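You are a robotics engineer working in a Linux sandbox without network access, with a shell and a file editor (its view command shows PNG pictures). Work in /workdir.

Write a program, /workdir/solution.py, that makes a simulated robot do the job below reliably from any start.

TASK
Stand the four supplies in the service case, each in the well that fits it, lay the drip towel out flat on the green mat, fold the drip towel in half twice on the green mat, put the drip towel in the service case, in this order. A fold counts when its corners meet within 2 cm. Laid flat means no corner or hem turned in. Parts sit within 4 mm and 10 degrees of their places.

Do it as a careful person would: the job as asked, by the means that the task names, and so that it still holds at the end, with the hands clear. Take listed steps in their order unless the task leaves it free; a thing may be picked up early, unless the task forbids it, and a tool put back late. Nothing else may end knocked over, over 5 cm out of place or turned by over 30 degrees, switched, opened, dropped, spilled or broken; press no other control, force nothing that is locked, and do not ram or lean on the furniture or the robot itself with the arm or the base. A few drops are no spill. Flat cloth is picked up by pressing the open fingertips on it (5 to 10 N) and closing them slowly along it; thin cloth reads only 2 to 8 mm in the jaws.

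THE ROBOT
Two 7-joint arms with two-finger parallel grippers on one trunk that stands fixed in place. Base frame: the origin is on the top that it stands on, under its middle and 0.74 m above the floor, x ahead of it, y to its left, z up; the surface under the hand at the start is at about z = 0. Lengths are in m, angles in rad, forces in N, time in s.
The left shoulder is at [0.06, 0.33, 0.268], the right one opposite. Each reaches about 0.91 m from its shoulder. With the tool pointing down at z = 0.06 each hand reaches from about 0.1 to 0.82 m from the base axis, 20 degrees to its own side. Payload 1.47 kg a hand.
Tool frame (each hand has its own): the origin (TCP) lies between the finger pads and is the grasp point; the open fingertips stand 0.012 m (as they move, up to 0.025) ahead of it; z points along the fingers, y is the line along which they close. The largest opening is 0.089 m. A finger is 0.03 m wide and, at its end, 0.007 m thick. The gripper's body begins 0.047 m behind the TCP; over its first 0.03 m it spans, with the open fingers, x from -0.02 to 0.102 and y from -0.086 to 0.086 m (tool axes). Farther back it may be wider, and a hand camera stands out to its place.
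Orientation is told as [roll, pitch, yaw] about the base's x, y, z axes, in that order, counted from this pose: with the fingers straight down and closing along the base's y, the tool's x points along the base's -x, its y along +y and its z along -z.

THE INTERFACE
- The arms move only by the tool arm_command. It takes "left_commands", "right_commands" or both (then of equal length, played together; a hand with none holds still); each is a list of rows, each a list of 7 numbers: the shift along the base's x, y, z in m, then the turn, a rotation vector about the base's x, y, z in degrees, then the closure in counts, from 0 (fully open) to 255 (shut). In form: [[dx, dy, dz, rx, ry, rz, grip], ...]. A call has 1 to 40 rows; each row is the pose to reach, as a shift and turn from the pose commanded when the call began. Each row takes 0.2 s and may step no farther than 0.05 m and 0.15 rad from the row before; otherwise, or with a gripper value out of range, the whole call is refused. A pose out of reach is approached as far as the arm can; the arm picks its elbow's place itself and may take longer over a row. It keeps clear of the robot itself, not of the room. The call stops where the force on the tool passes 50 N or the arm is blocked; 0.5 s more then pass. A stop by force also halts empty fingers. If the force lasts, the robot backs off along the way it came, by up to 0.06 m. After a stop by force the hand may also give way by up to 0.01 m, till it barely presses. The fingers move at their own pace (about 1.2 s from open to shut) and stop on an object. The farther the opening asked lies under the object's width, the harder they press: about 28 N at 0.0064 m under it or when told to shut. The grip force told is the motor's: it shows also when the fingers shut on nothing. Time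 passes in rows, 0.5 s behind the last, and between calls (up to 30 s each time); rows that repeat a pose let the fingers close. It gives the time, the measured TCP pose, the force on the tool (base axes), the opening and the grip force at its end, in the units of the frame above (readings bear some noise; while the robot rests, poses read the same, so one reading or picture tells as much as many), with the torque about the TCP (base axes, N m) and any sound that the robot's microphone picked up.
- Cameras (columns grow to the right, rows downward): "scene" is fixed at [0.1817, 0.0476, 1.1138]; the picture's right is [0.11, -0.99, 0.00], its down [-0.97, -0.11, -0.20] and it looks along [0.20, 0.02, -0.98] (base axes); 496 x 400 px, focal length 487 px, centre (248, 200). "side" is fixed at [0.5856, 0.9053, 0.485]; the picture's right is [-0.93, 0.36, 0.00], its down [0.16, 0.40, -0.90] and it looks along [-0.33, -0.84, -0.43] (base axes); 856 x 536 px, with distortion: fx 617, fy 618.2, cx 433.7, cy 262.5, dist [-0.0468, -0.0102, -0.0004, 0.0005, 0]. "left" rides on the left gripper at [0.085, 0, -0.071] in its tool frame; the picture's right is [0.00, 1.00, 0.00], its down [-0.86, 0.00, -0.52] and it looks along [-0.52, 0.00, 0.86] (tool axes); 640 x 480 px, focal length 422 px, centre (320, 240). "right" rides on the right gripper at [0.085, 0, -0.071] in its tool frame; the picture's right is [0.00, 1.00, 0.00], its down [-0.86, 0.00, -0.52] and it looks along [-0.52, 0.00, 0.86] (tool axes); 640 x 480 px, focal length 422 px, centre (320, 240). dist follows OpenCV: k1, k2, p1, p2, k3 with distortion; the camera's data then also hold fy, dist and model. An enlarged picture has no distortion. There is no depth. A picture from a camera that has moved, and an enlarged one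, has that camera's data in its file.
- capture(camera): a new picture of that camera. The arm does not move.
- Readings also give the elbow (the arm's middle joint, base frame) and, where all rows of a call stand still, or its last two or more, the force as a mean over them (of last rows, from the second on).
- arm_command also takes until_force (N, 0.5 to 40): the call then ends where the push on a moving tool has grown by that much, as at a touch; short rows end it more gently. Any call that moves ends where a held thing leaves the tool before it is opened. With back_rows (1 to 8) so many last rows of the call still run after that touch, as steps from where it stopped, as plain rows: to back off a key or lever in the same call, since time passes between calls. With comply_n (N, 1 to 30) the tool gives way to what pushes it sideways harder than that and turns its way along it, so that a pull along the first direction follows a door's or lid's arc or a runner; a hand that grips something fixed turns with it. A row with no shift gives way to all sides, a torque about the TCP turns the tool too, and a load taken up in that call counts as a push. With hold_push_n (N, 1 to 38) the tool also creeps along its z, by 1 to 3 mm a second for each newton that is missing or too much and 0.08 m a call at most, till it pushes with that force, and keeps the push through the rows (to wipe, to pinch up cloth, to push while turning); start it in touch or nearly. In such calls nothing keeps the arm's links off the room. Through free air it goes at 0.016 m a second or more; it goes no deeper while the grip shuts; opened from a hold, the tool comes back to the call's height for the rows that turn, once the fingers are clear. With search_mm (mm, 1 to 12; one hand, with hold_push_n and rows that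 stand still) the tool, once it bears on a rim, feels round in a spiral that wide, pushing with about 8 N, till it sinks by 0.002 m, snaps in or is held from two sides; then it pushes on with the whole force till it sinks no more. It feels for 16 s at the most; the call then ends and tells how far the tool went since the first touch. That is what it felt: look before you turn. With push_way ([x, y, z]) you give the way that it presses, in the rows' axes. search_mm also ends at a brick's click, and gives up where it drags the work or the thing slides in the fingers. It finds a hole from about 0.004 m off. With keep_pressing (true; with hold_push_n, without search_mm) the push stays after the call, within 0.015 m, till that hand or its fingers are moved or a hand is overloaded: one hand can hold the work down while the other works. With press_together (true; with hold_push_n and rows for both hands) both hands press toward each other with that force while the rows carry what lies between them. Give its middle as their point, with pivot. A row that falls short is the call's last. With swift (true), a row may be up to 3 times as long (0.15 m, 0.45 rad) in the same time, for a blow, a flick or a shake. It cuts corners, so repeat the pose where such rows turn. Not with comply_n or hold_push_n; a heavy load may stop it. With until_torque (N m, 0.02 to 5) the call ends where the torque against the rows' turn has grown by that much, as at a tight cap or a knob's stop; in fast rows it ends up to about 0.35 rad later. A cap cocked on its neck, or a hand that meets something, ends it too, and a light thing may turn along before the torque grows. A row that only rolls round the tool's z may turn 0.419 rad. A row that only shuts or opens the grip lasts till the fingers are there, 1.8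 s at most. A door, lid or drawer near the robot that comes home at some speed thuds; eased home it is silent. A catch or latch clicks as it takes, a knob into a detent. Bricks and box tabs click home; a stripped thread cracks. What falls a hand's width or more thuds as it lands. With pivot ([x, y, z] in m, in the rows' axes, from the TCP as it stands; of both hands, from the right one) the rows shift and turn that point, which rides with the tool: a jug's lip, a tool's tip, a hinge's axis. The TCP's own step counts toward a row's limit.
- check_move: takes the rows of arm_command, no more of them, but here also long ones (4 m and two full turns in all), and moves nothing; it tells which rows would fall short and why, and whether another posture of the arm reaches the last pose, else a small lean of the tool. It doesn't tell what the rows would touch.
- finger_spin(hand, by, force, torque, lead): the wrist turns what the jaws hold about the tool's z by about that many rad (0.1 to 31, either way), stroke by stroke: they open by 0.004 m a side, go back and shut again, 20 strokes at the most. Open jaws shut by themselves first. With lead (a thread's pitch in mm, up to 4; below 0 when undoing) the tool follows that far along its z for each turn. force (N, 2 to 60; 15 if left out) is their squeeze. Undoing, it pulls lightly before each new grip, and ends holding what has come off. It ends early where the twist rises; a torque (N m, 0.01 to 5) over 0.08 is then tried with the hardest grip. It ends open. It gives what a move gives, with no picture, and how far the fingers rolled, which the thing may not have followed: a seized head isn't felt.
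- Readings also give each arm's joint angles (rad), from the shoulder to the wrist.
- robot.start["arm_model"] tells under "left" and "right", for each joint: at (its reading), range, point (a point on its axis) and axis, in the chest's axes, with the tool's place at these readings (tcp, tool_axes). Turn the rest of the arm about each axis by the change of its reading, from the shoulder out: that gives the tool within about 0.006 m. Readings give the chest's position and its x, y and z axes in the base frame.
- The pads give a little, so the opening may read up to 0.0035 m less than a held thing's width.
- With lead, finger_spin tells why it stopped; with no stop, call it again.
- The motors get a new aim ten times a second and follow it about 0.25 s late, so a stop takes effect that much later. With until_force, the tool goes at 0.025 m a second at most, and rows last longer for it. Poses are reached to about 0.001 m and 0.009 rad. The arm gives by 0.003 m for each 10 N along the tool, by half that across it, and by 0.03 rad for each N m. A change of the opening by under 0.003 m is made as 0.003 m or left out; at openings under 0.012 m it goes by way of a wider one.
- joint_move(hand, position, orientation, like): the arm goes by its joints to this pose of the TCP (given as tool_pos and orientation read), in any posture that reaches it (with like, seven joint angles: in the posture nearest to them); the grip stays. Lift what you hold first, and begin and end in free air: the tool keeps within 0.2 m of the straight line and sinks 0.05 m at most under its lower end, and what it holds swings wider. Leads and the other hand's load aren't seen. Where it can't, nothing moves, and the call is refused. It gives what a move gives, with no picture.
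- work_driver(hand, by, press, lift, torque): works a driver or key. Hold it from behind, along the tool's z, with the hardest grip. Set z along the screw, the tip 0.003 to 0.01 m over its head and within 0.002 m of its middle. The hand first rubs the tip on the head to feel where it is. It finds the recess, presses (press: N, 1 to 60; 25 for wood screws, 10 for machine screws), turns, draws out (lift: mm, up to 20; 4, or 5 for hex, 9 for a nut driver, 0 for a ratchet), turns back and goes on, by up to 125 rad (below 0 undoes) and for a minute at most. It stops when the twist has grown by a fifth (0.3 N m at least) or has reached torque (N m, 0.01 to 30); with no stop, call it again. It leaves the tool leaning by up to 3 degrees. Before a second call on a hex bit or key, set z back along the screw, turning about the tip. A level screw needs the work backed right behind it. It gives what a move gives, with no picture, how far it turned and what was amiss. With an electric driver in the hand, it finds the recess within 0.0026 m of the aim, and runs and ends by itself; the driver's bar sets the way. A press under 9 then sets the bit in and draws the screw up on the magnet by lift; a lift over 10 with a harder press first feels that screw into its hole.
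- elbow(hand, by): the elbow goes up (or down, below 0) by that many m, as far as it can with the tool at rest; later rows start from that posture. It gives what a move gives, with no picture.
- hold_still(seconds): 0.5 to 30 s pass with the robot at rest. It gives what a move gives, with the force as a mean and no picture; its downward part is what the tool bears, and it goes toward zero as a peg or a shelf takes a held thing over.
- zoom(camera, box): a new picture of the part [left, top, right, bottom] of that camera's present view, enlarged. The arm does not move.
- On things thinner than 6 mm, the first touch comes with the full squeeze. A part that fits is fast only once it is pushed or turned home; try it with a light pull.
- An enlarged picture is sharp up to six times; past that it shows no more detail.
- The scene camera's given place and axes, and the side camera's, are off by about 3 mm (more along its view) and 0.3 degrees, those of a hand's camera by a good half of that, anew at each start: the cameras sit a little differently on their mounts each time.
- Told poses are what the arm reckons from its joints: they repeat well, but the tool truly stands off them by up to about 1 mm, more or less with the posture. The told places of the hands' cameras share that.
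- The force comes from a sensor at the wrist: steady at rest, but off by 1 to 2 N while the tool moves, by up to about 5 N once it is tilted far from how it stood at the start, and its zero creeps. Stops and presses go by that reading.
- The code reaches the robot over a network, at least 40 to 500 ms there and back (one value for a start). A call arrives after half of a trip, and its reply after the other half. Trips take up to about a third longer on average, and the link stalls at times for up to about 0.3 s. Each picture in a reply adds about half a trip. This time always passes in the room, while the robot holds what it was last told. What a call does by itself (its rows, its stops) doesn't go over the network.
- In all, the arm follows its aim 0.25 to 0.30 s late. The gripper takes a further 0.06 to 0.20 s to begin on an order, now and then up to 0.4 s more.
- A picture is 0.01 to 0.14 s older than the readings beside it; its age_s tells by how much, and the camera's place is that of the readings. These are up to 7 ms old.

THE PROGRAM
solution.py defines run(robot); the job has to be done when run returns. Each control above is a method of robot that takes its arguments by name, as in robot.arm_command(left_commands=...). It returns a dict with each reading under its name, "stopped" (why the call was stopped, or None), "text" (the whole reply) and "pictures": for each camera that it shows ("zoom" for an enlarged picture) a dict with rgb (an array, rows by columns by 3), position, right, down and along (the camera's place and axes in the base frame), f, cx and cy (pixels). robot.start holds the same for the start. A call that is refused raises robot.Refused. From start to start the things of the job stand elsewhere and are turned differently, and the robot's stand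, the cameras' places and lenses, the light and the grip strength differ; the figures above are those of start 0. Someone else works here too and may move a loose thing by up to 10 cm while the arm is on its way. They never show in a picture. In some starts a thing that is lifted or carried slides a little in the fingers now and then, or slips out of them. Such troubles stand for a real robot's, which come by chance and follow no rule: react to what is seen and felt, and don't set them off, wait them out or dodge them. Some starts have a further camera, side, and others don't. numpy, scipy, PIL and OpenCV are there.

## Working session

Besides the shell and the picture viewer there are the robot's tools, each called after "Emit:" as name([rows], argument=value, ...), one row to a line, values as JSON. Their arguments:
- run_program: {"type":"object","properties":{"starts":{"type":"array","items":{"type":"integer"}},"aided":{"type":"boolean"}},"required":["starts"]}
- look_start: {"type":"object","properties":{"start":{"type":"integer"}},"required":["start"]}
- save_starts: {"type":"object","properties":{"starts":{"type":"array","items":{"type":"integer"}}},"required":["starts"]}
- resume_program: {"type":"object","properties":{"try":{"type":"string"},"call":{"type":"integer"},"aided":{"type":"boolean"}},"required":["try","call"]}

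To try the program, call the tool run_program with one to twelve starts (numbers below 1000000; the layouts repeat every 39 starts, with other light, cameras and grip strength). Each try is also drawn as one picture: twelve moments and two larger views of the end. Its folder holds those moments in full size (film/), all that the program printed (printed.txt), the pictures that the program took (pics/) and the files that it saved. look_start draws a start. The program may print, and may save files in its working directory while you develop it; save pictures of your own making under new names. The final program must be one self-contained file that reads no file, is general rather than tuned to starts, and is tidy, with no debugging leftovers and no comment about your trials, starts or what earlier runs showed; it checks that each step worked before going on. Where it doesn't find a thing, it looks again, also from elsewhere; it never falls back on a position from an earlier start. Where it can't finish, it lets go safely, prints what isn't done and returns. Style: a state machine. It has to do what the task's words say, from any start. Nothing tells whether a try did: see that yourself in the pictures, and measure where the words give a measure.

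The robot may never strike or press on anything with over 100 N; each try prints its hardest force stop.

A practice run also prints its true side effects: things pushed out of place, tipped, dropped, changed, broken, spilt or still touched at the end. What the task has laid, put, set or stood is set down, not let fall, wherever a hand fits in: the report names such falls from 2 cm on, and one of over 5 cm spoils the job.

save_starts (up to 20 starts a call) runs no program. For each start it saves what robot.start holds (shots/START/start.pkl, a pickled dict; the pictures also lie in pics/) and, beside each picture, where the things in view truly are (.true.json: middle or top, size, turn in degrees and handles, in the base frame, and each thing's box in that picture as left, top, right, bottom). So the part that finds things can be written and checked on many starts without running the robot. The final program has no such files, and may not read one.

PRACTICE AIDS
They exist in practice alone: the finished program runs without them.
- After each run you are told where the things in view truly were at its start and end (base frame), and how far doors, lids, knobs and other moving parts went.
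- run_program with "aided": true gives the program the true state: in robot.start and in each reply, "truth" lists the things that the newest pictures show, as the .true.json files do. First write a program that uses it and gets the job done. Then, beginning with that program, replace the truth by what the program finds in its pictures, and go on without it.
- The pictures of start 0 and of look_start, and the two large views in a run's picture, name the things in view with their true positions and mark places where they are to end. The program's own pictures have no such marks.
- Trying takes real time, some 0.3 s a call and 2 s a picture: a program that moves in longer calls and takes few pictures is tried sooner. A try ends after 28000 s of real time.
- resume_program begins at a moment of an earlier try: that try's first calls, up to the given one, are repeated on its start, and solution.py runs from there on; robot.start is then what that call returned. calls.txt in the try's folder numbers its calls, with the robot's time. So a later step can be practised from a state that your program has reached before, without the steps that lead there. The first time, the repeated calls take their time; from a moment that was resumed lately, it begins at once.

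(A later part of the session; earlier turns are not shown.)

```bash
cd /workdir; cat src/h_job.py; cat dev/harness.py; cat dev/exp22.py; cat dev/sum2.py
```

```text
# ---------------------------------------------------------------- the job

SCOOP_INSETS = (0.021, 0.016, 0.025)      # how far from its edge the folded towel is pinned, attempt by attempt


class State(enum.Enum):
    ORIENT = enum.auto()
    SURVEY = enum.auto()
    STAND = enum.auto()
    INSPECT = enum.auto()
    FLATTEN = enum.auto()
    FOLD_ONCE = enum.auto()
    FOLD_AGAIN = enum.auto()
    STOW = enum.auto()
    CONFIRM = enum.auto()
    DONE = enum.auto()


class Job:
    """The state machine. Each state does one step, or checks the last one, and names the next state."""

    def __init__(self, robot):
        self.body = Body(robot)
        self.supplies = SupplyWork(self.body)
        self.towel = TowelWork(self.body)
        self.visits = collections.Counter()
        self.setbacks = 0
        self.towel_place = None
        self.shape = None
        self.folds = None         # how often the flat towel is known to be folded; None till it lies flat
        self.tries = 0            # attempts at the next step since the towel came to lie as it does
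        self.draws = 0            # one-handed draws since the towel was last spread with both hands

    def states(self):
        """For each state: its step, where to go on after a setback, and how often it may be entered."""
        return {State.ORIENT: (self.orient, State.ORIENT, 3),
                State.SURVEY: (self.survey, State.SURVEY, 18),
                State.STAND: (self.stand, State.SURVEY, 14),
                State.INSPECT: (self.inspect, State.INSPECT, 70),
                State.FLATTEN: (self.flatten, State.INSPECT, 40),
                State.FOLD_ONCE: (self.fold_once, State.INSPECT, 9),
                State.FOLD_AGAIN: (self.fold_again, State.INSPECT, 7),
                State.STOW: (self.stow, State.INSPECT, 9),
                State.CONFIRM: (self.confirm, State.INSPECT, 8)}

    def run(self):
        state, reason = State.ORIENT, "no attempt was good enough"
        while state is not State.DONE:
            step, fallback, limit = self.states()[state]
            self.visits[state] += 1
            dbg('state', state.name, self)
            if self.visits[state] > limit:
                self.let_go()
                print(f"Not done: {'; '.join(self.left_to_do())}. Last setback: {reason}.")
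                return
            try:
                state = step()
            except Setback as setback:
                dbg('SETBACK', setback)
                self.setbacks, state, reason = self.setbacks + 1, fallback, str(setback)
                self.let_go()
        print("Done: the supplies stand in their wells and the folded towel lies in the case.")

    def left_to_do(self):
        towel_steps = ["lay the towel flat", "fold it once", "fold it again", "put it in the case"]
        return ([f"stand the {supply.name} in its well" for supply in self.supplies.waiting()]
                + towel_steps[0 if self.folds is None else self.folds + 1:])

    def let_go(self):
        """Sets down whatever cloth the hands hold, opens them and lifts them clear."""
        body = self.body
        holding = [hand for hand in HANDS if body.grips[hand] == SHUT and 0.0007 < body.opening(hand) < 0.008]
        with contextlib.suppress(Setback):
            if holding and min(body.pose(hand).p[2] for hand in holding) > LIFTED + 0.01:
                middle = np.mean([body.pose(hand).p for hand in holding], axis=0)
                shift = at(self.towel.mat.place(0.0, -0.03), middle[2]) - middle
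                body.move({hand: [body.pose(hand).shifted(shift), body.pose(hand).shifted(shift).at_height(0.06)]
                           for hand in holding})
        for hand in HANDS:
            with contextlib.suppress(Setback):
                if body.pose(hand).p[2] < HOVER or body.grips[hand] == SHUT:
                    body.grip([hand], closure(max(body.opening(hand) + RELEASE_ROOM, 0.025)))
                    body.move({hand: [body.pose(hand).at_height(max(body.pose(hand).p[2], HOVER + 0.04))]}, 0.02)

    def orient(self):
        """Finds the mat and learns how the hand cameras sit."""
        if self.visits[State.ORIENT] > 1:
            for hand in HANDS:
                self.towel.step_aside(hand)
        self.towel.align_cameras(View(self.body.robot.capture(camera="scene")["pictures"]["scene"]))
        self.towel_place = self.towel.mat.place(0.0, -0.25)
        return State.SURVEY

    def survey(self):
        """Finds the case and the supplies, and so checks the one that was last stood in its well."""
        self.towel.step_aside("right")
        self.supplies.survey(self.towel.mat, max(0, self.setbacks - 1))
        if self.supplies.waiting():
            return State.STAND
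        self.body.obstacles.update(self.supplies.obstacles())
        return State.INSPECT

    def stand(self):
        seen = [supply for supply in self.supplies.waiting() if supply.name in self.supplies.things]
        if not seen:
            raise Setback("a supply is not in view")
        self.supplies.stand(seen[self.setbacks % len(seen)])
        return State.SURVEY

    def inspect(self):
        """Looks at the towel, and so checks the last thing done to it."""
        towel = self.towel
        place, self.towel_place = self.towel_place, towel.mat.place(0.0, 0.25 * (self.visits[State.INSPECT] % 3 - 1))
        self.shape = towel.find_towel(place)
        self.towel_place, outline = towel.mat.place(0.0, -0.03), self.shape.outline
        dbg('inspected', self)
        leeway = 1 + 0.25 * max(0, self.visits[State.FOLD_ONCE] - 2)
        on_mat = towel.mat.beyond(outline.points).max() < 0.015
        if on_mat and outline.area > 0.967 * TOWEL ** 2 and outline.fills(vec(TOWEL, TOWEL), 0.006, 0.014, 0.018):
            folds = 0
        elif on_mat and self.folds in (0, 1) and outline.fills(STRIP_SIZE, 0.006, 0.008 * leeway, 0.0165 * leeway):
            folds = 1
        elif on_mat and self.folds in (1, 2) and outline.fills(FOLDED_SIZE, 0.008, 0.007 * leeway, 0.015 * leeway):
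            folds = 2
        else:
            folds = None
        self.tries = self.tries + 1 if folds == self.folds else 0
        self.folds = folds if self.tries < 3 else None
        return {None: State.FLATTEN, 0: State.FOLD_ONCE, 1: State.FOLD_AGAIN, 2: State.STOW}[self.folds]

    def flatten(self):
        """Spreads the towel by a hem if one shows well enough; otherwise draws it out to bring one up."""
        worst = 3.4 + 0.9 * self.draws + 10 * max(0, self.shape.outline.area / TOWEL ** 2 - 0.6)
        if self.visits[State.FLATTEN] > 1 and self.towel.spread(self.shape, worst):
            self.draws = 0
        else:
            self.draws += 1
            self.towel.draw_out(self.shape)
        return State.INSPECT

    def fold_once(self):
        self.towel.fold_once(self.shape)
        return State.INSPECT

    def fold_again(self):
        self.towel.fold_again(self.shape)
        return State.INSPECT

    def stow(self):
        self.supplies.survey(self.towel.mat, 0)
        self.body.obstacles.update(self.supplies.obstacles())
        inset = SCOOP_INSETS[(self.visits[State.STOW] - 1) % len(SCOOP_INSETS)]
        self.towel.stow(self.shape, self.supplies.compartment(), inset)
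        return State.CONFIRM

    def confirm(self):
        """Checks that the towel lies folded inside the case."""
        self.supplies.survey(self.towel.mat, self.visits[State.CONFIRM] - 1)
        self.body.obstacles.update(self.supplies.obstacles())
        tray = self.supplies.compartment()
        self.folds, self.towel_place = None, tray.centre - vec(0, 0.15)
        dbg('confirmed', self)
        return State.DONE if self.towel.lies_in(tray) else State.INSPECT


def run(robot):
    Job(robot).run()

# ================= dev harness
import re, os, json, time, traceback, pickle
np.set_printoptions(precision=3,suppress=True,linewidth=200)
def log(*a):
    with open('log.txt','a') as f: print(*a,file=f)
def jd(o): return o.tolist() if hasattr(o,'tolist') else str(o)
class Spy:
    def __init__(s,robot):
        s.r=robot; s.start=robot.start; s.Refused=robot.Refused; s.n=0; s.k=0; s.truth=robot.start.get('truth'); s.last=robot.start; s.tag='pic'; s.t0=time.time()
    def __getattr__(s,name):
        f=getattr(s.r,name)
        def call(**kw):
            s.k+=1
            try: r=f(**kw)
            except s.Refused as e:
                log(f'  #{s.k} {name} REFUSED',str(e)[:300]); raise
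            if r.get('truth') is not None and r.get('pictures'): s.truth=r['truth']
            if 'left_tool_pos' in r:
                s.last=r
                hs=[h for h in HANDS if h+'_commands' in kw or kw.get('hand')==h] or HANDS
                extra=[l[:160] for l in r['text'].split('\n') if l and not l.startswith(('left_','right_','chest','time','stopped','left joints','right joints'))]
                opt={k:v for k,v in kw.items() if k not in('left_commands','right_commands','hand','position','orientation','like')}
                nr=len(kw.get(hs[0]+'_commands',[]))
                dq=f" dq={np.abs(np.array(kw['like'])-r[hs[0]+'_joint angles']).max():.2f}" if 'like' in kw else ''
                log(f"  #{s.k} [{r['time_s']:.1f}/{time.time()-s.t0:.0f}] {name[:5]}{nr or ''} {opt or ''}{dq}",*[f"| {h[0]} {np.array(r[h+'_tool_pos'])} {np.round(r[h+'_orientation'],2)} F={np.round(r[h+'_wrist_force'],1)} w={r[h+'_width']} g={r[h+'_grip_force']} q={np.round(r[h+'_joint angles'],1)}" for h in hs],('STOP '+r['stopped'][:120]) if r['stopped'] else '',extra or '')
            for c,pic in (r.get('pictures') or {}).items():
                s.n+=1; nm=f'x{s.n:03d}_{s.tag}_{kw.get("camera",c)[0]}'+('z' if c=='zoom' else '')
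                cv2.imwrite(nm+'.png',pic['rgb'][...,::-1])
                json.dump({k:v for k,v in pic.items() if k!='rgb'}|{'truth':r.get('truth'),'read':{k:v for k,v in s.last.items() if k.startswith(('left_','right_','time'))}},open(nm+'.json','w'),default=jd)
                log(f'  #{s.k} {nm}')
            return r
        return call
    def T(s,name):
        c=[t for t in (s.truth or []) if t['name']==name]
        return c[0] if c else None
    def snap(s,tag,cam):
        old=s.tag; s.tag=tag
        try: s.capture(camera=cam)
        except Exception as e: pass
        s.tag=old
SPY=None; SNAPS={}
LAST={'n':0}; HOOKS={}
def dbg(tag,*a):
    if tag=='survey': LAST['survey']=a[0]; return
    if tag in HOOKS: return HOOKS[tag](*a)
    a=[(f"<{x.pose.p} y{heading(x.pose.R[:,0]):.2f} s{x.score:.2f}>" if x.pose else '<none>') if isinstance(x,Thing) else x for x in a]
    if tag.startswith('act'):
        LAST['n']+=1; log(tag,[np.round(p.point,3).tolist() for p in a[0]])
        try: draw_outline(LAST['survey'],LAST['w'].outline(LAST['survey'])[0],f"o{LAST['n']:02d}{tag[4:]}.png",a[0],LAST['w'].mat)
        except Exception as e: log('draw failed',e)
        return
    if tag in('letgo','hung') : log(tag,[SPY.last[h+'_width'] for h in a[0]])
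    else: log(tag,*a)
    for cam in SNAPS.get(tag,()):
        for c in (a[0] if cam=='hands' else [cam]): SPY.snap(tag.replace(' ',''),c)
def draw_outline(survey,o,name,pinches=(),mat=None):
    P=map_points(0.003); acc=np.zeros(MAP_SHAPE+(3,),np.float32); w=np.zeros(MAP_SHAPE,np.float32)
    for v in survey:
        k=v.sees(P); acc+=v.sample(v.rgb,P)*k[...,None]; w+=k
    im=np.ascontiguousarray((acc/np.maximum(w,1)[...,None]).astype(np.uint8)[...,::-1])
    px=lambda p:tuple(int(round(x)) for x in ((np.array(p)[:2]-MAP_CORNER)/MAP_CELL)[::-1])
    if o is not None:
        for p in o.points[::2]: cv2.circle(im,px(p),0,(0,0,0),1)
        for c in o.corners:
            for wy,l in zip(c.ways,c.lengths): cv2.line(im,px(c.point),px(c.point+wy*min(l,0.2)),(255,255,255) if abs(c.angle-np.pi/2)<0.4 else (255,0,255),1)
    for p in pinches or ():
        cv2.line(im,px(p.point-0.022*p.way),px(p.point+0.022*p.way),(0,0,255),3)
    t=SPY.T('drip towel') if SPY else None
    for c in (t or {}).get('own_corners',[]): cv2.circle(im,px(c),4,(255,0,0),2)
    cy=px(vec(0,(mat.centre[1] if mat else 0)-0.1))[0]
    im=im[60:450,max(cy-270,0):cy+250][::-1,::-1].copy()
    if t: cv2.putText(im,f"{t.get('lies_open')}",(5,380),0,0.8,(0,0,255),2)
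    cv2.imwrite(name,im)
def run(robot):
    global SPY
    SPY=Spy(robot); S=int(re.search(r'start(\d+)',os.getcwd()).group(1))
    if 'arm_model' not in SPY.start:
        st=robot.hold_still(seconds=0.5); st['arm_model']=pickle.load(open(f'/workdir/shots/{S}/start.pkl','rb'))['arm_model']; SPY.start=st
    try: experiment(SPY,S)
    except Exception: log(traceback.format_exc())
    log('END')

def corners(tag):
    t=SPY.T('drip towel')
    if not t: return log(tag,'none')
    C=np.array(t['own_corners']); log(tag,t['lies_open'],'top',t['top_z'],'z',[int(round(z*1000)) for z in C[:,2]],'d',[int(round(1000*norm((C[i]-C[j])[:2]))) for i,j in ((0,1),(1,2),(2,3),(3,0),(0,2),(1,3))],(C[:,:2]*1000).astype(int).tolist())
    return t
def true0(S,name):
    import glob
    return [t for f in sorted(glob.glob(f'/workdir/shots/{S%39}/pics/000_*.true.json'))[::-1] for t in json.load(open(f))['things'] if t['name']==name]
def true_case(S):
    t=[t for t in true0(S,'service case') if 'centre' in t][0]
    return Square(np.array(t['centre'][:2]),np.radians(t['yaw']),vec(.204,.256))
def true_tray(S):
    c=true_case(S)
    return Square(c.place(0,0.024),c.angle,vec(.196,.199))

def next_variant(S):
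    import fcntl
    with open('/workdir/dev/variants.json','r+') as f:
        fcntl.flock(f,fcntl.LOCK_EX); d=json.load(f); k=str(S) if str(S) in d else 'any'
        v=d[k].pop(0) if len(d[k])>1 else d[k][0]
        f.seek(0); f.truncate(); json.dump(d,f)
    return v
def side_zoom(tag,point,r=0.11):
    cams=LAST.get('cams') or pickle.load(open(f"/workdir/shots/{LAST['S']}/start.pkl",'rb'))['pictures']
    c='side' if 'side' in cams else 'scene'; v=View(cams[c]); u=v.project(point); k=v.focal*r/norm(point-v.eye); H,W=v.rgb.shape[:2]
    old=SPY.tag; SPY.tag=tag
    try: SPY.zoom(camera=c,box=[int(max(0,u[0]-k*1.3)),int(max(0,u[1]-k)),int(min(W,u[0]+k*1.3)),int(min(H,u[1]+k))])
    except Exception as e: log('zoom failed',e)
    SPY.tag=old
def restore(spy,S,run):
    """Body and TowelWork as they were in an earlier run."""
    b=Body(spy); w=TowelWork(b); LAST['w']=w; LAST['S']=S; b.obstacles['case']=true_case(S).wall_balls(0.03)
    txt=open(f'/workdir/runs/{run}_start{S}/log.txt').read()
    x=np.array([float(t) for t in re.search(r'calib \[([^\]]*)\]',txt).group(1).split()])
    b.mounts=dict(zip(HANDS,x[5:].reshape(2,6))); w.mat=Square(x[:2],x[2],x[3:5])
    return b,w

def spread_of(t):
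    C=np.array(t['own_corners'])[:,:2]; d=sorted(norm(C[i]-C[j]) for i in range(4) for j in range(i)); return d
def on_state(name,job):
    SPY.tag={'ORIENT':'cal','SURVEY':'survey','STAND':'stand','INSPECT':'watch' if job.folds is None else 'fold'}.get(name,name.lower().replace('_',''))
    LAST['w']=job.towel; LAST['job']=job; log('STATE',name)
def on_inspected(job):
    t=corners('towel'); o=job.shape.outline; log('area %.3f'%(o.area/TOWEL**2),o.box.size,'off %.3f'%job.towel.mat.beyond(o.points).max())
    if t and t['lies_open']<0.6:
        log('uv',(o.box.local(np.array(t['own_corners'])[:,:2])*1000).round().astype(int).tolist())
def sup_truth(job):
    c=SPY.T('service case')
    if not c or 'centre' not in c: return log('no case truth')
    sq=Square(np.array(c['centre'][:2]),np.radians(c['yaw']),CASE_SIZE); C=upright(at(sq.place(*-CASE_MIDDLE),0),sq.angle); out=[]
    for s in SUPPLIES:
        t=SPY.T(s.name)
        out.append(f"{s.name.split()[-1]} "+(f"{1000*norm(s.well(C).p[:2]-t['centre'][:2]):.1f}/{1000*t['foot_top_z'][0]:.0f}/{t['tilt']}" if t else '?'))
    log('SUPPLIES',*out,'case',c['centre'][:2],c['yaw'])
    return Square(sq.place(0,0.024),sq.angle,COMPARTMENT_SIZE)
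def on_confirmed(job):
    t=corners('stowed'); tray=sup_truth(job)
    if t and tray: log('in tray',(tray.local(np.array(t['own_corners'])[:,:2])*1000).round().astype(int).tolist(),(tray.local(np.array(t['corners'])[:,:2])*1000).round().astype(int).tolist())
HOOKS.update(state=on_state,inspected=on_inspected,confirmed=on_confirmed)

def experiment(spy,S):
    LAST['S']=S%39; LAST['cams']=spy.start['pictures']; log('cams',list(LAST['cams']))
    job=Job(spy); w=job.towel; old=w.bring; b=job.body
    def bring(plan):
        if SPY.tag not in('foldagain',): return old(plan)
        mid=lambda:np.mean([b.pose(h).p for h in plan.paths],0)
        side_zoom('za',mid()-0.02*UP,0.1); corners('  st a')
        b.haul(plan.leg(2,-6)); dbg('hung',list(plan.paths)); side_zoom('zb',mid()-0.09*UP,0.13); corners('  st b')
        b.haul(plan.leg(-6,-2),0.03); side_zoom('zc',at(mid(),0.02)+vec(0.04,0,0),0.11); corners('  st c')
    w.bring=bring
    oldsurvey=job.supplies.survey
    def survey(*a): oldsurvey(*a); sup_truth(job)
    job.supplies.survey=survey
    oldstates=job.states
    def states():
        d=oldstates()
        if time.time()-spy.t0>2000: d[State.FLATTEN]=(None,None,0)
        return d
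    job.states=states
    job.run()
import sys,glob,re,json,numpy as np
RUN=sys.argv[1]
def sp(l):
    C=np.array(json.loads(l[l.index('[['):])); d=sorted(np.hypot(*(C[i]-C[j])) for i in range(4) for j in range(i)); lo=float(l.split(' top')[0].split()[-1])
    return lo,d
for d in sorted(glob.glob(f'/workdir/runs/{RUN}_start*/'),key=lambda d:int(d.split('start')[-1].strip('/'))):
    out=[]; st=None; sup=''
    for l in open(d+'log.txt'):
        l=l.rstrip()
        if l.startswith('STATE'): st=l.split()[1]
        if l.startswith('variant'): out.append(l[8:].replace("'",'').replace(' ',''))
        elif l.startswith('SUPPLIES'): sup=l
        elif l.startswith('searched'): out.append('srch')
        elif l.startswith('SETBACK'): out.append('<'+l[8:60]+'>')
        elif l.startswith('act'): out.append(l.split()[1])
        elif l.startswith('spread plan'): out.append('['+' '.join(l.split()[2:])+']')
        elif l.startswith('pinched') and st in('FOLD_AGAIN','STOW'): out.append('w%.0f'%(1e4*w))
        elif l.startswith(('towel ','stowed ','  st ')) and '[[' in l:
            lo,dd=sp(l); tag=l.split()[1]+':' if l.startswith('  st') else ''
            if l.startswith('  st a'): continue
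            out.append(f'{tag}{lo}' if lo>0.6 and not tag else f'{tag}S{dd[1]:.0f}' if lo>0.4 and not tag else f'{tag}Q{dd[-1]:.0f}')
        elif l.startswith(('Traceback','  File')) or 'Error' in l[:30]: out.append('!!'+l[:80])
        elif 'STOP' in l and 'until' not in l: out.append('!'+st+':'+l.split('STOP')[1][:40])
        m=re.search(r' w=([\d.]+)',l)
        if m: w=float(m.group(1))
    t=re.findall(r'\[(\d+)\.\d/(\d+)\]',open(d+'log.txt').read())[-1]
    print('==',d.split('start')[-1].strip('/'),t,' '.join(out))
    if len(sys.argv)>2: print('    ',sup)
```

```bash
cd /workdir; cat src/a_geometry.py src/b_arm.py
```

```text
"""Stands four supplies in a service case, then spreads, folds and stows a drip towel."""
import collections
import contextlib
import copy
import enum
import itertools
from typing import NamedTuple

import cv2
import numpy as np
from scipy import ndimage
from scipy.interpolate import BPoly
from scipy.optimize import least_squares
from scipy.spatial import ConvexHull
from scipy.spatial.transform import Rotation

HANDS = ("left", "right")
SIDE = {"left": 1.0, "right": -1.0}
OTHER = {"left": "right", "right": "left"}
UP = np.array([0.0, 0.0, 1.0])


class Setback(Exception):
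    """A step did not work; the state machine decides how to go on."""


# ---------------------------------------------------------------- geometry

def vec(*values):
    return np.array(values, float)


def at(point, z):
    return vec(point[0], point[1], z)


def norm(v):
    return float(np.linalg.norm(v))


def unit(v):
    return np.asarray(v, float) / max(norm(v), 1e-9)


def heading(v):
    return float(np.arctan2(v[1], v[0]))


def along(angle):
    return vec(np.cos(angle), np.sin(angle))


def perp(v):
    return vec(-v[1], v[0])


def wrap(angle, period=2 * np.pi):
    return (angle + period / 2) % period - period / 2


def turn(rotvec):
    return Rotation.from_rotvec(rotvec).as_matrix()


def rotvec_between(start, end):
    return Rotation.from_matrix(end @ start.T).as_rotvec()


FINGERS_DOWN = np.diag([-1.0, 1.0, -1.0])


class Pose(NamedTuple):
    p: np.ndarray
    R: np.ndarray

    def shifted(self, shift):
        return Pose(self.p + shift, self.R)

    def raised(self, height):
        return Pose(self.p + height * UP, self.R)

    def at_height(self, z):
        return Pose(at(self.p, z), self.R)

    def spun(self, angle):
        return Pose(self.p, turn(angle * UP) @ self.R)

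    def place(self, points):
        return self.p + points @ self.R.T

    def local(self, points):
        return (points - self.p) @ self.R

    def times(self, other):
        return Pose(self.place(other.p), self.R @ other.R)

    def inverse(self):
        return Pose(-self.p @ self.R, self.R.T)

    def toward(self, other, share):
        spin = turn(share * rotvec_between(self.R, other.R))
        return Pose(self.p + share * (other.p - self.p), spin @ self.R)


def upright(point, yaw):
    return Pose(np.asarray(point, float), turn(yaw * UP))


def tool(point, yaw, lean=(0.0, 0.0)):
    """Fingers down, closing across `yaw`; the wrist leans along `lean` by its length in rad."""
    tilt = turn(vec(-lean[1], lean[0], 0.0))
    return Pose(np.asarray(point, float), tilt @ turn(yaw * UP) @ FINGERS_DOWN)


def subdivide(paths, step, turn_step=0.14):
    """Cuts the hands' waypoint lists, which are equally long, into rows that run together."""
    rows = {hand: [path[0]] for hand, path in paths.items()}
    for i in range(1, len(next(iter(paths.values())))):
        legs = [(path[i - 1], path[i]) for path in paths.values()]
        count = max(max(norm(b.p - a.p) / step, norm(rotvec_between(a.R, b.R)) / turn_step)
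                    for a, b in legs)
        count = max(1, int(np.ceil(count)))
        for hand, (a, b) in zip(paths, legs):
            rows[hand] += [a.toward(b, k / count) for k in range(1, count + 1)]
    return rows


# ---------------------------------------------------------------- arm model

# Balls that cover the gripper: x, y, z in the tool frame, and radius.
HAND_BALLS = np.array([
    [0.0, 0.025, -0.005, 0.022], [0.0, -0.025, -0.005, 0.022],
    [0.0, 0.045, -0.065, 0.032], [0.0, -0.045, -0.065, 0.032],
    [0.0, 0.0, -0.11, 0.05], [0.0, 0.0, -0.17, 0.05], [0.0, 0.0, -0.23, 0.055],
    [0.085, 0.0, -0.078, 0.034], [0.055, 0.0, -0.115, 0.03], [-0.055, 0.0, -0.15, 0.03]])
LINK_RADII = vec(0.085, 0.085, 0.075, 0.07, 0.065, 0.065)
BALL_RADII = np.concatenate([HAND_BALLS[:, 3], LINK_RADII])
ELBOW_BALL = len(HAND_BALLS) + 1
BACK_LIMIT = -0.05                # the elbow stays ahead of this x, clear of the wall
ELBOW_LIMIT = 2.85                # bent farther, the wrist meets the upper arm
CAMERA_POLE = vec(0.03, 0.0)
UNFIT = 1000.0                    # cost of a posture or path that cannot be used


def penalty(margin, wanted):
    """Zero at the wanted margin, one at none, and UNFIT below none."""
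    return np.clip(1 - margin / wanted, 0, None) ** 2 + UNFIT * (margin < 0)


def gap_between(balls_a, balls_b):
    """Least distance between two arms' balls, for each leading index."""
    spans = np.linalg.norm(balls_a[..., :, None, :] - balls_b[..., None, :, :], axis=-1)
    return (spans - BALL_RADII[:, None] - BALL_RADII).min(axis=(-1, -2))


class Arm:
    """Kinematics of one arm, worked for many postures at once."""

    def __init__(self, hand, start):
        model = start["arm_model"][hand]
        origin, axes = np.array(start["chest position"]), np.array(start["chest axes"])
        self.side = SIDE[hand]
        self.zero = np.array(model["at"])
        self.low, self.high = np.array(model["range"]).T
        self.points = origin + np.array(model["point"]) @ axes
        self.axes = np.array([unit(a) for a in np.array(model["axis"]) @ axes])
        self.skews = np.array([np.cross(np.eye(3), a) for a in self.axes])
        self.tcp = origin + np.array(model["tcp"]) @ axes
        self.tool_axes = Rotation.from_matrix((np.array(model["tool_axes"]) @ axes).T).as_matrix()
        self.shoulder = self.points[0]
        self.keep_out = []
        self.random = np.random.default_rng(0)

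    def elbow_room(self, point):
        """The lean of the wrist that eases the elbow at a point near the shoulder."""
        offset = point[:2] - self.shoulder[:2]
        return np.clip(2.5 * (0.38 - norm(offset)), 0, 0.45) * unit(offset)

    def forward(self, q):
        """Tool places and axes, joint places and Jacobians of the postures q."""
        R, t = np.tile(np.eye(3), (len(q), 1, 1)), np.zeros((len(q), 3))
        points, axes = [], []
        for i, K in enumerate(self.skews):
            points.append(R @ self.points[i] + t)
            axes.append(R @ self.axes[i])
            angle = (q[:, i] - self.zero[i])[:, None, None]
            R = R @ (np.eye(3) + np.sin(angle) * K + (1 - np.cos(angle)) * (K @ K))
            t = points[-1] - R @ self.points[i]
        p, points, axes = R @ self.tcp + t, np.stack(points, 1), np.stack(axes, 1)
        jacobian = np.concatenate([np.cross(axes, p[:, None] - points), axes], 2)
        return p, R @ self.tool_axes, points, jacobian.transpose(0, 2, 1)

    def approach(self, q, pose, steps):
        """Moves the postures to the pose with least joint motion, as the controller does."""
        for _ in range(steps):
            p, R, _, J = self.forward(q)
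            error = np.concatenate([pose.p - p, np.cross(R, pose.R, axis=-2).sum(-1) / 2], 1)
            JT = J.transpose(0, 2, 1)
            dq = (JT @ np.linalg.solve(J @ JT + 1e-4 * np.eye(6), error[..., None]))[..., 0]
            q = q + dq / np.maximum(1, np.abs(dq).max(1, keepdims=True) / 0.6)
        p, R, _, _ = self.forward(q)
        return q, np.linalg.norm(pose.p - p, axis=1) + 0.1 * np.linalg.norm(pose.R - R, axis=(1, 2))

    def postures(self, pose, now):
        """Postures that reach the pose, some of them near the present one."""
        near = now + self.random.normal(0, 0.5, (40, 7)) * np.linspace(0, 1, 40)[:, None]
        q, miss = self.approach(np.vstack([near, self.random.uniform(self.low, self.high, (90, 7))]), pose, 25)
        q = self.low + (q - self.low) % (2 * np.pi)
        return q[(miss < 0.002) & (q < self.high).all(1)]

    def balls(self, q):
        p, R, points, _ = self.forward(q)
        shoulder, elbow, wrist = points[:, 0], points[:, 3], points[:, 5]
        links = [(shoulder + elbow) / 2] + [elbow + s * (wrist - elbow) for s in np.linspace(0, 1, 5)]
        hand = p[:, None] + HAND_BALLS[:, :3] @ R.transpose(0, 2, 1)
        return np.concatenate([hand, np.stack(links, 1)], 1)

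    def strain(self, q, balls):
        """How near the postures come to joint stops, the room and the robot's own columns."""
        elbow, links = balls[:, ELBOW_BALL], balls[:, ELBOW_BALL:]
        outer = np.r_[:len(HAND_BALLS), -2, -1]
        cost = penalty(np.minimum(q - self.low, self.high - q).min(1) - 0.04, 0.35)
        cost += penalty(ELBOW_LIMIT - q[:, 3], 0.3)
        cost += 2.5 * penalty(np.abs(q[:, 5]), 0.5)
        cost += penalty(balls[..., 0].min(1) - BACK_LIMIT, 0.1)
        cost += penalty(links[..., 2].min(1) - 0.17, 0.08)
        cost += 0.3 * penalty(self.side * elbow[:, 1] - 0.05, 0.28)
        cost += 0.3 * penalty(elbow[:, 2] - 0.17, 0.3)
        pole = np.linalg.norm(balls[..., :2] - CAMERA_POLE, axis=2) - BALL_RADII
        cost += penalty(pole.min(1) - 0.05, 0.04)
        for foot in (self.shoulder, self.shoulder * vec(1, -1, 1)):
            offset = balls[:, outer] - foot
            offset[..., 2] = np.maximum(offset[..., 2], 0)
            cost += penalty((np.linalg.norm(offset, axis=2) - BALL_RADII[outer]).min(1) - 0.075, 0.06)
        for low, high in self.keep_out:
            outside = np.linalg.norm(balls - balls.clip(low, high), axis=2) - BALL_RADII
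            cost += penalty(outside.min(1) + 0.01, 0.05)
        housing = np.linalg.norm(balls - self.shoulder * vec(1, -1, 1.1), axis=2) - BALL_RADII
        return cost + penalty(housing.min(1) - 0.145, 0.04)

    def rehearse(self, q, rows):
        """Cost of running the rows from each posture, and the balls in every row."""
        worst, trail = np.zeros(len(q)), []
        for pose in rows:
            moved, miss = self.approach(q, pose, 3)
            trail.append(self.balls(moved))
            jerk = 3 * penalty(0.65 - np.abs(moved - q).max(1), 0.43)
            worst = np.maximum(worst, self.strain(moved, trail[-1]) + jerk + UNFIT * (miss > 0.003))
            q = moved
        return worst, np.stack(trail, 1)

    def transit(self, starts, ends, other_balls):
        """Cost of going by the joints from each start straight to its end."""
        starts, ends = np.broadcast_arrays(starts, ends)
        shares = np.linspace(0, 1, 13)[:, None, None]
        q = (starts + shares * (ends - starts)).reshape(-1, 7)
        balls = self.balls(q)
        strain = self.strain(q, balls)
        if other_balls is not None:
            strain += penalty(gap_between(balls, other_balls), 0.04)
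        strain, balls = strain.reshape(len(shares), -1), balls.reshape(len(shares), len(ends), -1, 3)
        tip = balls[:, :, :2].mean(2)
        stray = np.linalg.norm(tip - (tip[0] + shares * (tip[-1] - tip[0])), axis=2).max(0)
        lowest = (balls[..., 2] - BALL_RADII).min(2)
        floor = np.minimum(np.minimum(lowest[0], lowest[-1]) - 0.01, 0.13)
        sag = np.minimum(tip[0, :, 2], tip[-1, :, 2]) - tip[..., 2].min(0)
        unsafe = (strain[1:-1] >= UNFIT).any(0) | (lowest < floor).any(0) | (stray > 0.18) | (sag > 0.04)
        return UNFIT * unsafe + 0.2 * strain[1:-1].max(0) + 0.05 * np.abs(ends - starts).sum(1)

    def passage(self, start, end, other_balls):
        """Cost and postures of a safe way between two postures, by a detour if need be."""
        cost = self.transit(start[None], end[None], other_balls)[0]
        if cost < UNFIT:
            return cost, [end]
        stops = start + self.random.uniform(0.2, 0.8, (1500, 1)) * (end - start)
        stops += self.random.normal(0, 1, stops.shape) * np.linspace(0.15, 0.9, len(stops))[:, None]
        balls = self.balls(stops)
        stops = stops[(self.strain(stops, balls) < 1) & (balls[..., 2].min(1) > 0.18)][:120]
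        if not len(stops):
            return UNFIT, []
        costs = self.transit(start, stops, other_balls) + self.transit(stops, end, other_balls)
        return costs.min() + 0.5, [stops[np.argmin(costs)], end]
```

```bash
cd /workdir; cat src/c_body.py
```

```text
# ---------------------------------------------------------------- moving

FULL_OPENING = 0.0887
SHUT = 255
DETOUR = 1.5                      # cost of a posture that cannot be reached directly
POSTURE_DRIFT = 0.2               # the joints may stray this far from the rehearsed posture
LOST = "left the tool"            # part of the reason given when a held thing gets away
WORK_WIDTH = 0.66                 # the work reaches this far to either side of the mat's middle
CAMERA_MOUNT = vec(0.085, 0.0, -0.071)
CAMERA_PITCH = 0.544              # a hand camera looks this far off the tool's z


def closure(opening):
    return int(round(np.clip(SHUT * (1 - opening / FULL_OPENING), 0, SHUT)))


def camera_pose(eye, target, top):
    """Tool pose that puts the hand camera at `eye`, aimed at `target`, its top toward `top`."""
    ahead = unit(target - eye)
    right = unit(np.cross(ahead, at(top, 0.0)))
    R = np.column_stack([np.cross(right, ahead), right, ahead]) @ turn(vec(0, CAMERA_PITCH, 0))
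    return Pose(eye - R @ CAMERA_MOUNT, R)


class Route(NamedTuple):
    """A rehearsed path of one hand, with the posture to begin it in."""
    cost: float
    path: list
    posture: np.ndarray
    balls: np.ndarray
    choice: int


class Plan(NamedTuple):
    """The hands' paths, and the postures by which each free hand gets to the first waypoint."""
    cost: float
    paths: dict
    entries: list

    def leg(self, first, last, hands=HANDS):
        return {hand: path[first:last] for hand, path in self.paths.items() if hand in hands}


NO_PLAN = Plan(UNFIT, {}, [])


def handiest(options, enough=7.0):
    """Of options that each begin with a plan, the first that is cheap enough, or else the cheapest."""
    tried = []
    for option in options:
        tried.append(option)
        if option[0].cost < enough:
            break
    return min(tried, key=lambda option: option[0].cost)


class Body:
    """The robot's two arms: plans postures, moves, and checks that it arrived."""

    def __init__(self, robot):
        self.robot = robot
        self.readings = robot.start
        self.arms = {hand: Arm(hand, robot.start) for hand in HANDS}
        self.grips = {hand: closure(self.opening(hand)) for hand in HANDS}
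        self.mounts = {hand: np.zeros(6) for hand in HANDS}
        self.obstacles = {}

    def pose(self, hand):
        R = Rotation.from_euler("xyz", self.readings[hand + "_orientation"]).as_matrix()
        return Pose(np.array(self.readings[hand + "_tool_pos"]), R @ FINGERS_DOWN)

    def joints(self, hand):
        return np.array(self.readings[hand + "_joint angles"])

    def opening(self, hand):
        return self.readings[hand + "_width"]

    def force(self, hand):
        return np.array(self.readings[hand + "_wrist_force"])

    def balls(self, hand):
        return self.arms[hand].balls(self.joints(hand)[None])[0]

    def pictures(self, hands):
        """What the hands' cameras show once the arms have come to rest."""
        self.readings = self.robot.hold_still(seconds=0.5)
        views = [View(self.robot.capture(camera=hand)["pictures"][hand]).remounted(self.mounts[hand]) for hand in hands]
        for hand, view in zip(hands, views):
            view.mask_fingers(self.pose(hand), self.opening(hand))
        return views

    def picture(self, hand):
        return self.pictures([hand])[0]

    def keep_near(self, centre):
        """Keeps the arms out of the room to either side of the work, where other things stand."""
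        for arm in self.arms.values():
            ends = sorted(centre[1] + arm.side * vec(WORK_WIDTH, 2.0))
            arm.keep_out = [(vec(-1, ends[0], -1), vec(0.21, ends[1], 0.265)), (vec(-1, ends[0], -1), vec(1, ends[1], 0.09))]

    def crowding(self, balls):
        """Cost of a hand's passing near the known obstacles."""
        if not self.obstacles:
            return 0.0
        things = np.vstack(list(self.obstacles.values()))
        spans = np.linalg.norm(balls[:, :len(HAND_BALLS), None] - things[:, :3], axis=-1)
        return 2 * penalty((spans - HAND_BALLS[:, 3:] - things[:, 3]).min(), 0.025)

    def routes(self, hand, rows, path, choice, stay):
        """The best few ways for one hand to run the rows."""
        arm, now = self.arms[hand], self.joints(hand)
        q = now[None] if stay else arm.postures(rows[0], now)
        q = q[arm.strain(q, arm.balls(q)) < UNFIT] if len(q) else q
        if not len(q):
            return []
        cost, balls = arm.rehearse(q, rows)
        alike = np.abs(q[:, None] - q).max(2) < POSTURE_DRIFT
        cost += 0.5 * np.minimum((alike * cost).max(1) - cost, 5) + self.crowding(balls[np.argmin(cost)])
        if not stay:
            direct = arm.transit(now, q, None)
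            cost += np.where(direct < UNFIT, direct, DETOUR + 0.15 * np.abs(q - now).sum(1))
        return [Route(cost[i], path, q[i], balls[i], choice) for i in np.argsort(cost)[:6]
                if cost[i] < UNFIT]

    def plan(self, choices, held=(), bias=0.0):
        """Picks one of the paths offered to each hand, each `bias` dearer than the one before."""
        offered = {(hand, i): path for hand in choices for i, path in enumerate(choices[hand])}
        rows = subdivide(offered, 0.06, 0.2)
        found = {hand: [] for hand in choices}
        for (hand, i), path in offered.items():
            found[hand] += self.routes(hand, rows[hand, i], path, i, hand in held)
        teams = []
        for routes in itertools.product(*found.values()):
            other = routes[1].balls if len(routes) == 2 else self.balls(OTHER[next(iter(found))])
            cost = sum(route.cost + bias * route.choice for route in routes)
            teams.append((cost + 2 * penalty(gap_between(routes[0].balls, other).min(), 0.04), routes))
        tried = []
        for cost, routes in sorted(teams, key=lambda team: team[0]):
            postures = np.concatenate([route.posture for route in routes])
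            if cost < UNFIT and len(tried) < 6 and all(np.abs(postures - t).max() > 0.5 for t in tried):
                tried.append(postures)
                entries = self.entries({h: r for h, r in zip(found, routes) if h not in held})
                if entries is not None:
                    return Plan(cost, {h: r.path for h, r in zip(found, routes)}, entries)
        return NO_PLAN

    def entries(self, routes):
        """The best order and postures in which the hands get to their routes; None if there is none."""
        best_cost, best = UNFIT, None
        for order in itertools.permutations(routes):
            places, total, entries = {hand: self.balls(hand) for hand in HANDS}, 0.0, []
            for hand in order:
                cost, stops = self.arms[hand].passage(self.joints(hand), routes[hand].posture, places[OTHER[hand]])
                places[hand], total = routes[hand].balls[0], total + cost
                entries.append((hand, stops))
            if total < best_cost:
                best_cost, best = total, entries
        return best

    def enter(self, plan):
        """Brings the hands through free air to where their paths begin."""
        if plan is NO_PLAN:
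            raise Setback("no posture reaches the place")
        dbg('enter', round(plan.cost, 2), [(h, len(s)) for h, s in plan.entries])
        for hand, stops in plan.entries:
            for stop in stops[:-1]:
                p, R, _, _ = self.arms[hand].forward(stop[None])
                self.swing(hand, Pose(p[0], R[0]), stop)
            self.swing(hand, plan.paths[hand][0], stops[-1])

    def swing(self, hand, pose, posture):
        """Goes by the joints; where the robot finds no way, to a place nearby and straight on from there."""
        away = unit(at(pose.p - self.pose(OTHER[hand]).p, 0))
        for near in (pose, pose.shifted(0.07 * away + 0.05 * UP)):
            orientation = Rotation.from_matrix(near.R @ FINGERS_DOWN).as_euler("xyz")
            try:
                self.readings = self.robot.joint_move(
                    hand=hand, position=near.p.tolist(), orientation=orientation.tolist(), like=posture.tolist())
            except self.robot.Refused:
                continue
            return self.expect({hand: pose}) if near is pose else self.run({hand: [pose]})
        raise Setback(f"the {hand} arm cannot go there")

    def go_to(self, hand, poses):
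        """Goes through free air to the first of the poses that is handy."""
        choices = {hand: [[pose] for pose in poses]}
        try:
            self.enter(self.plan(choices, bias=0.3))
        except Setback:
            self.unfold(hand)
            self.enter(self.plan(choices, bias=0.3))

    def unfold(self, hand):
        """Goes straight up and out to where the arm has room to change its posture."""
        pose, shoulder = self.pose(hand), self.arms[hand].shoulder
        ahead = shoulder[:2] + 0.42 * unit(unit(pose.p[:2] - shoulder[:2]) + vec(1, 0))
        self.move({hand: [pose.at_height(max(pose.p[2], 0.2)), Pose(at(ahead, 0.27), pose.R)]})

    def command(self, rows, closures=None, **options):
        """Sends each hand's poses after the first, with the closures if given; tells why it stopped."""
        commands = {}
        for hand, (origin, *poses) in rows.items():
            grips = closures or [self.grips[hand]] * len(poses)
            commands[hand + "_commands"] = [
                (pose.p - origin.p).tolist() + np.degrees(rotvec_between(origin.R, pose.R)).tolist() + [grip]
                for pose, grip in zip(poses, grips)]
            self.grips[hand] = grips[-1]
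        try:
            self.readings = self.robot.arm_command(**commands, **options)
        except self.robot.Refused as refusal:
            raise Setback(f"the robot refused a move: {refusal}") from refusal
        return self.readings["stopped"]

    def move(self, paths, step=0.045, **options):
        """Runs the hands together through their waypoints; tells why it stopped, if it did."""
        rows = subdivide({hand: [self.pose(hand)] + paths[hand] for hand in paths}, step)
        for first in range(0, len(next(iter(rows.values()))) - 1, 40):
            stopped = self.command({hand: rows[hand][first:first + 41] for hand in rows}, **options)
            if stopped:
                return stopped
        return None

    def haul(self, paths, step=0.045):
        """Like run, but goes on if a hand loses the cloth, so that the other still lays it down."""
        rows = subdivide({hand: [self.pose(hand)] + paths[hand] for hand in paths}, step)
        for _ in range(3):
            stopped = self.move({hand: rows[hand][1:] for hand in rows}, step + 0.004)
            if LOST not in (stopped or ""):
                break
            done = np.argmin(sum(np.array([norm(row.p - self.pose(hand).p) for row in rows[hand][:-1]])
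                                 for hand in rows))
            rows = {hand: rows[hand][done:] for hand in rows}
        self.expect({hand: path[-1] for hand, path in paths.items()})

    def expect(self, poses, tolerance=0.012):
        for hand, pose in poses.items():
            if norm(self.pose(hand).p - pose.p) > tolerance:
                raise Setback(f"the {hand} hand did not arrive")

    def run(self, paths, step=0.045):
        """Like move, but the hands have to arrive."""
        self.move(paths, step)
        self.expect({hand: path[-1] for hand, path in paths.items()})

    def grip(self, hands, *closures, **options):
        """Works the fingers through the closures, a row each, while the hands stand still."""
        return self.command({hand: [self.pose(hand)] * (len(closures) + 1) for hand in hands}, closures, **options)
```

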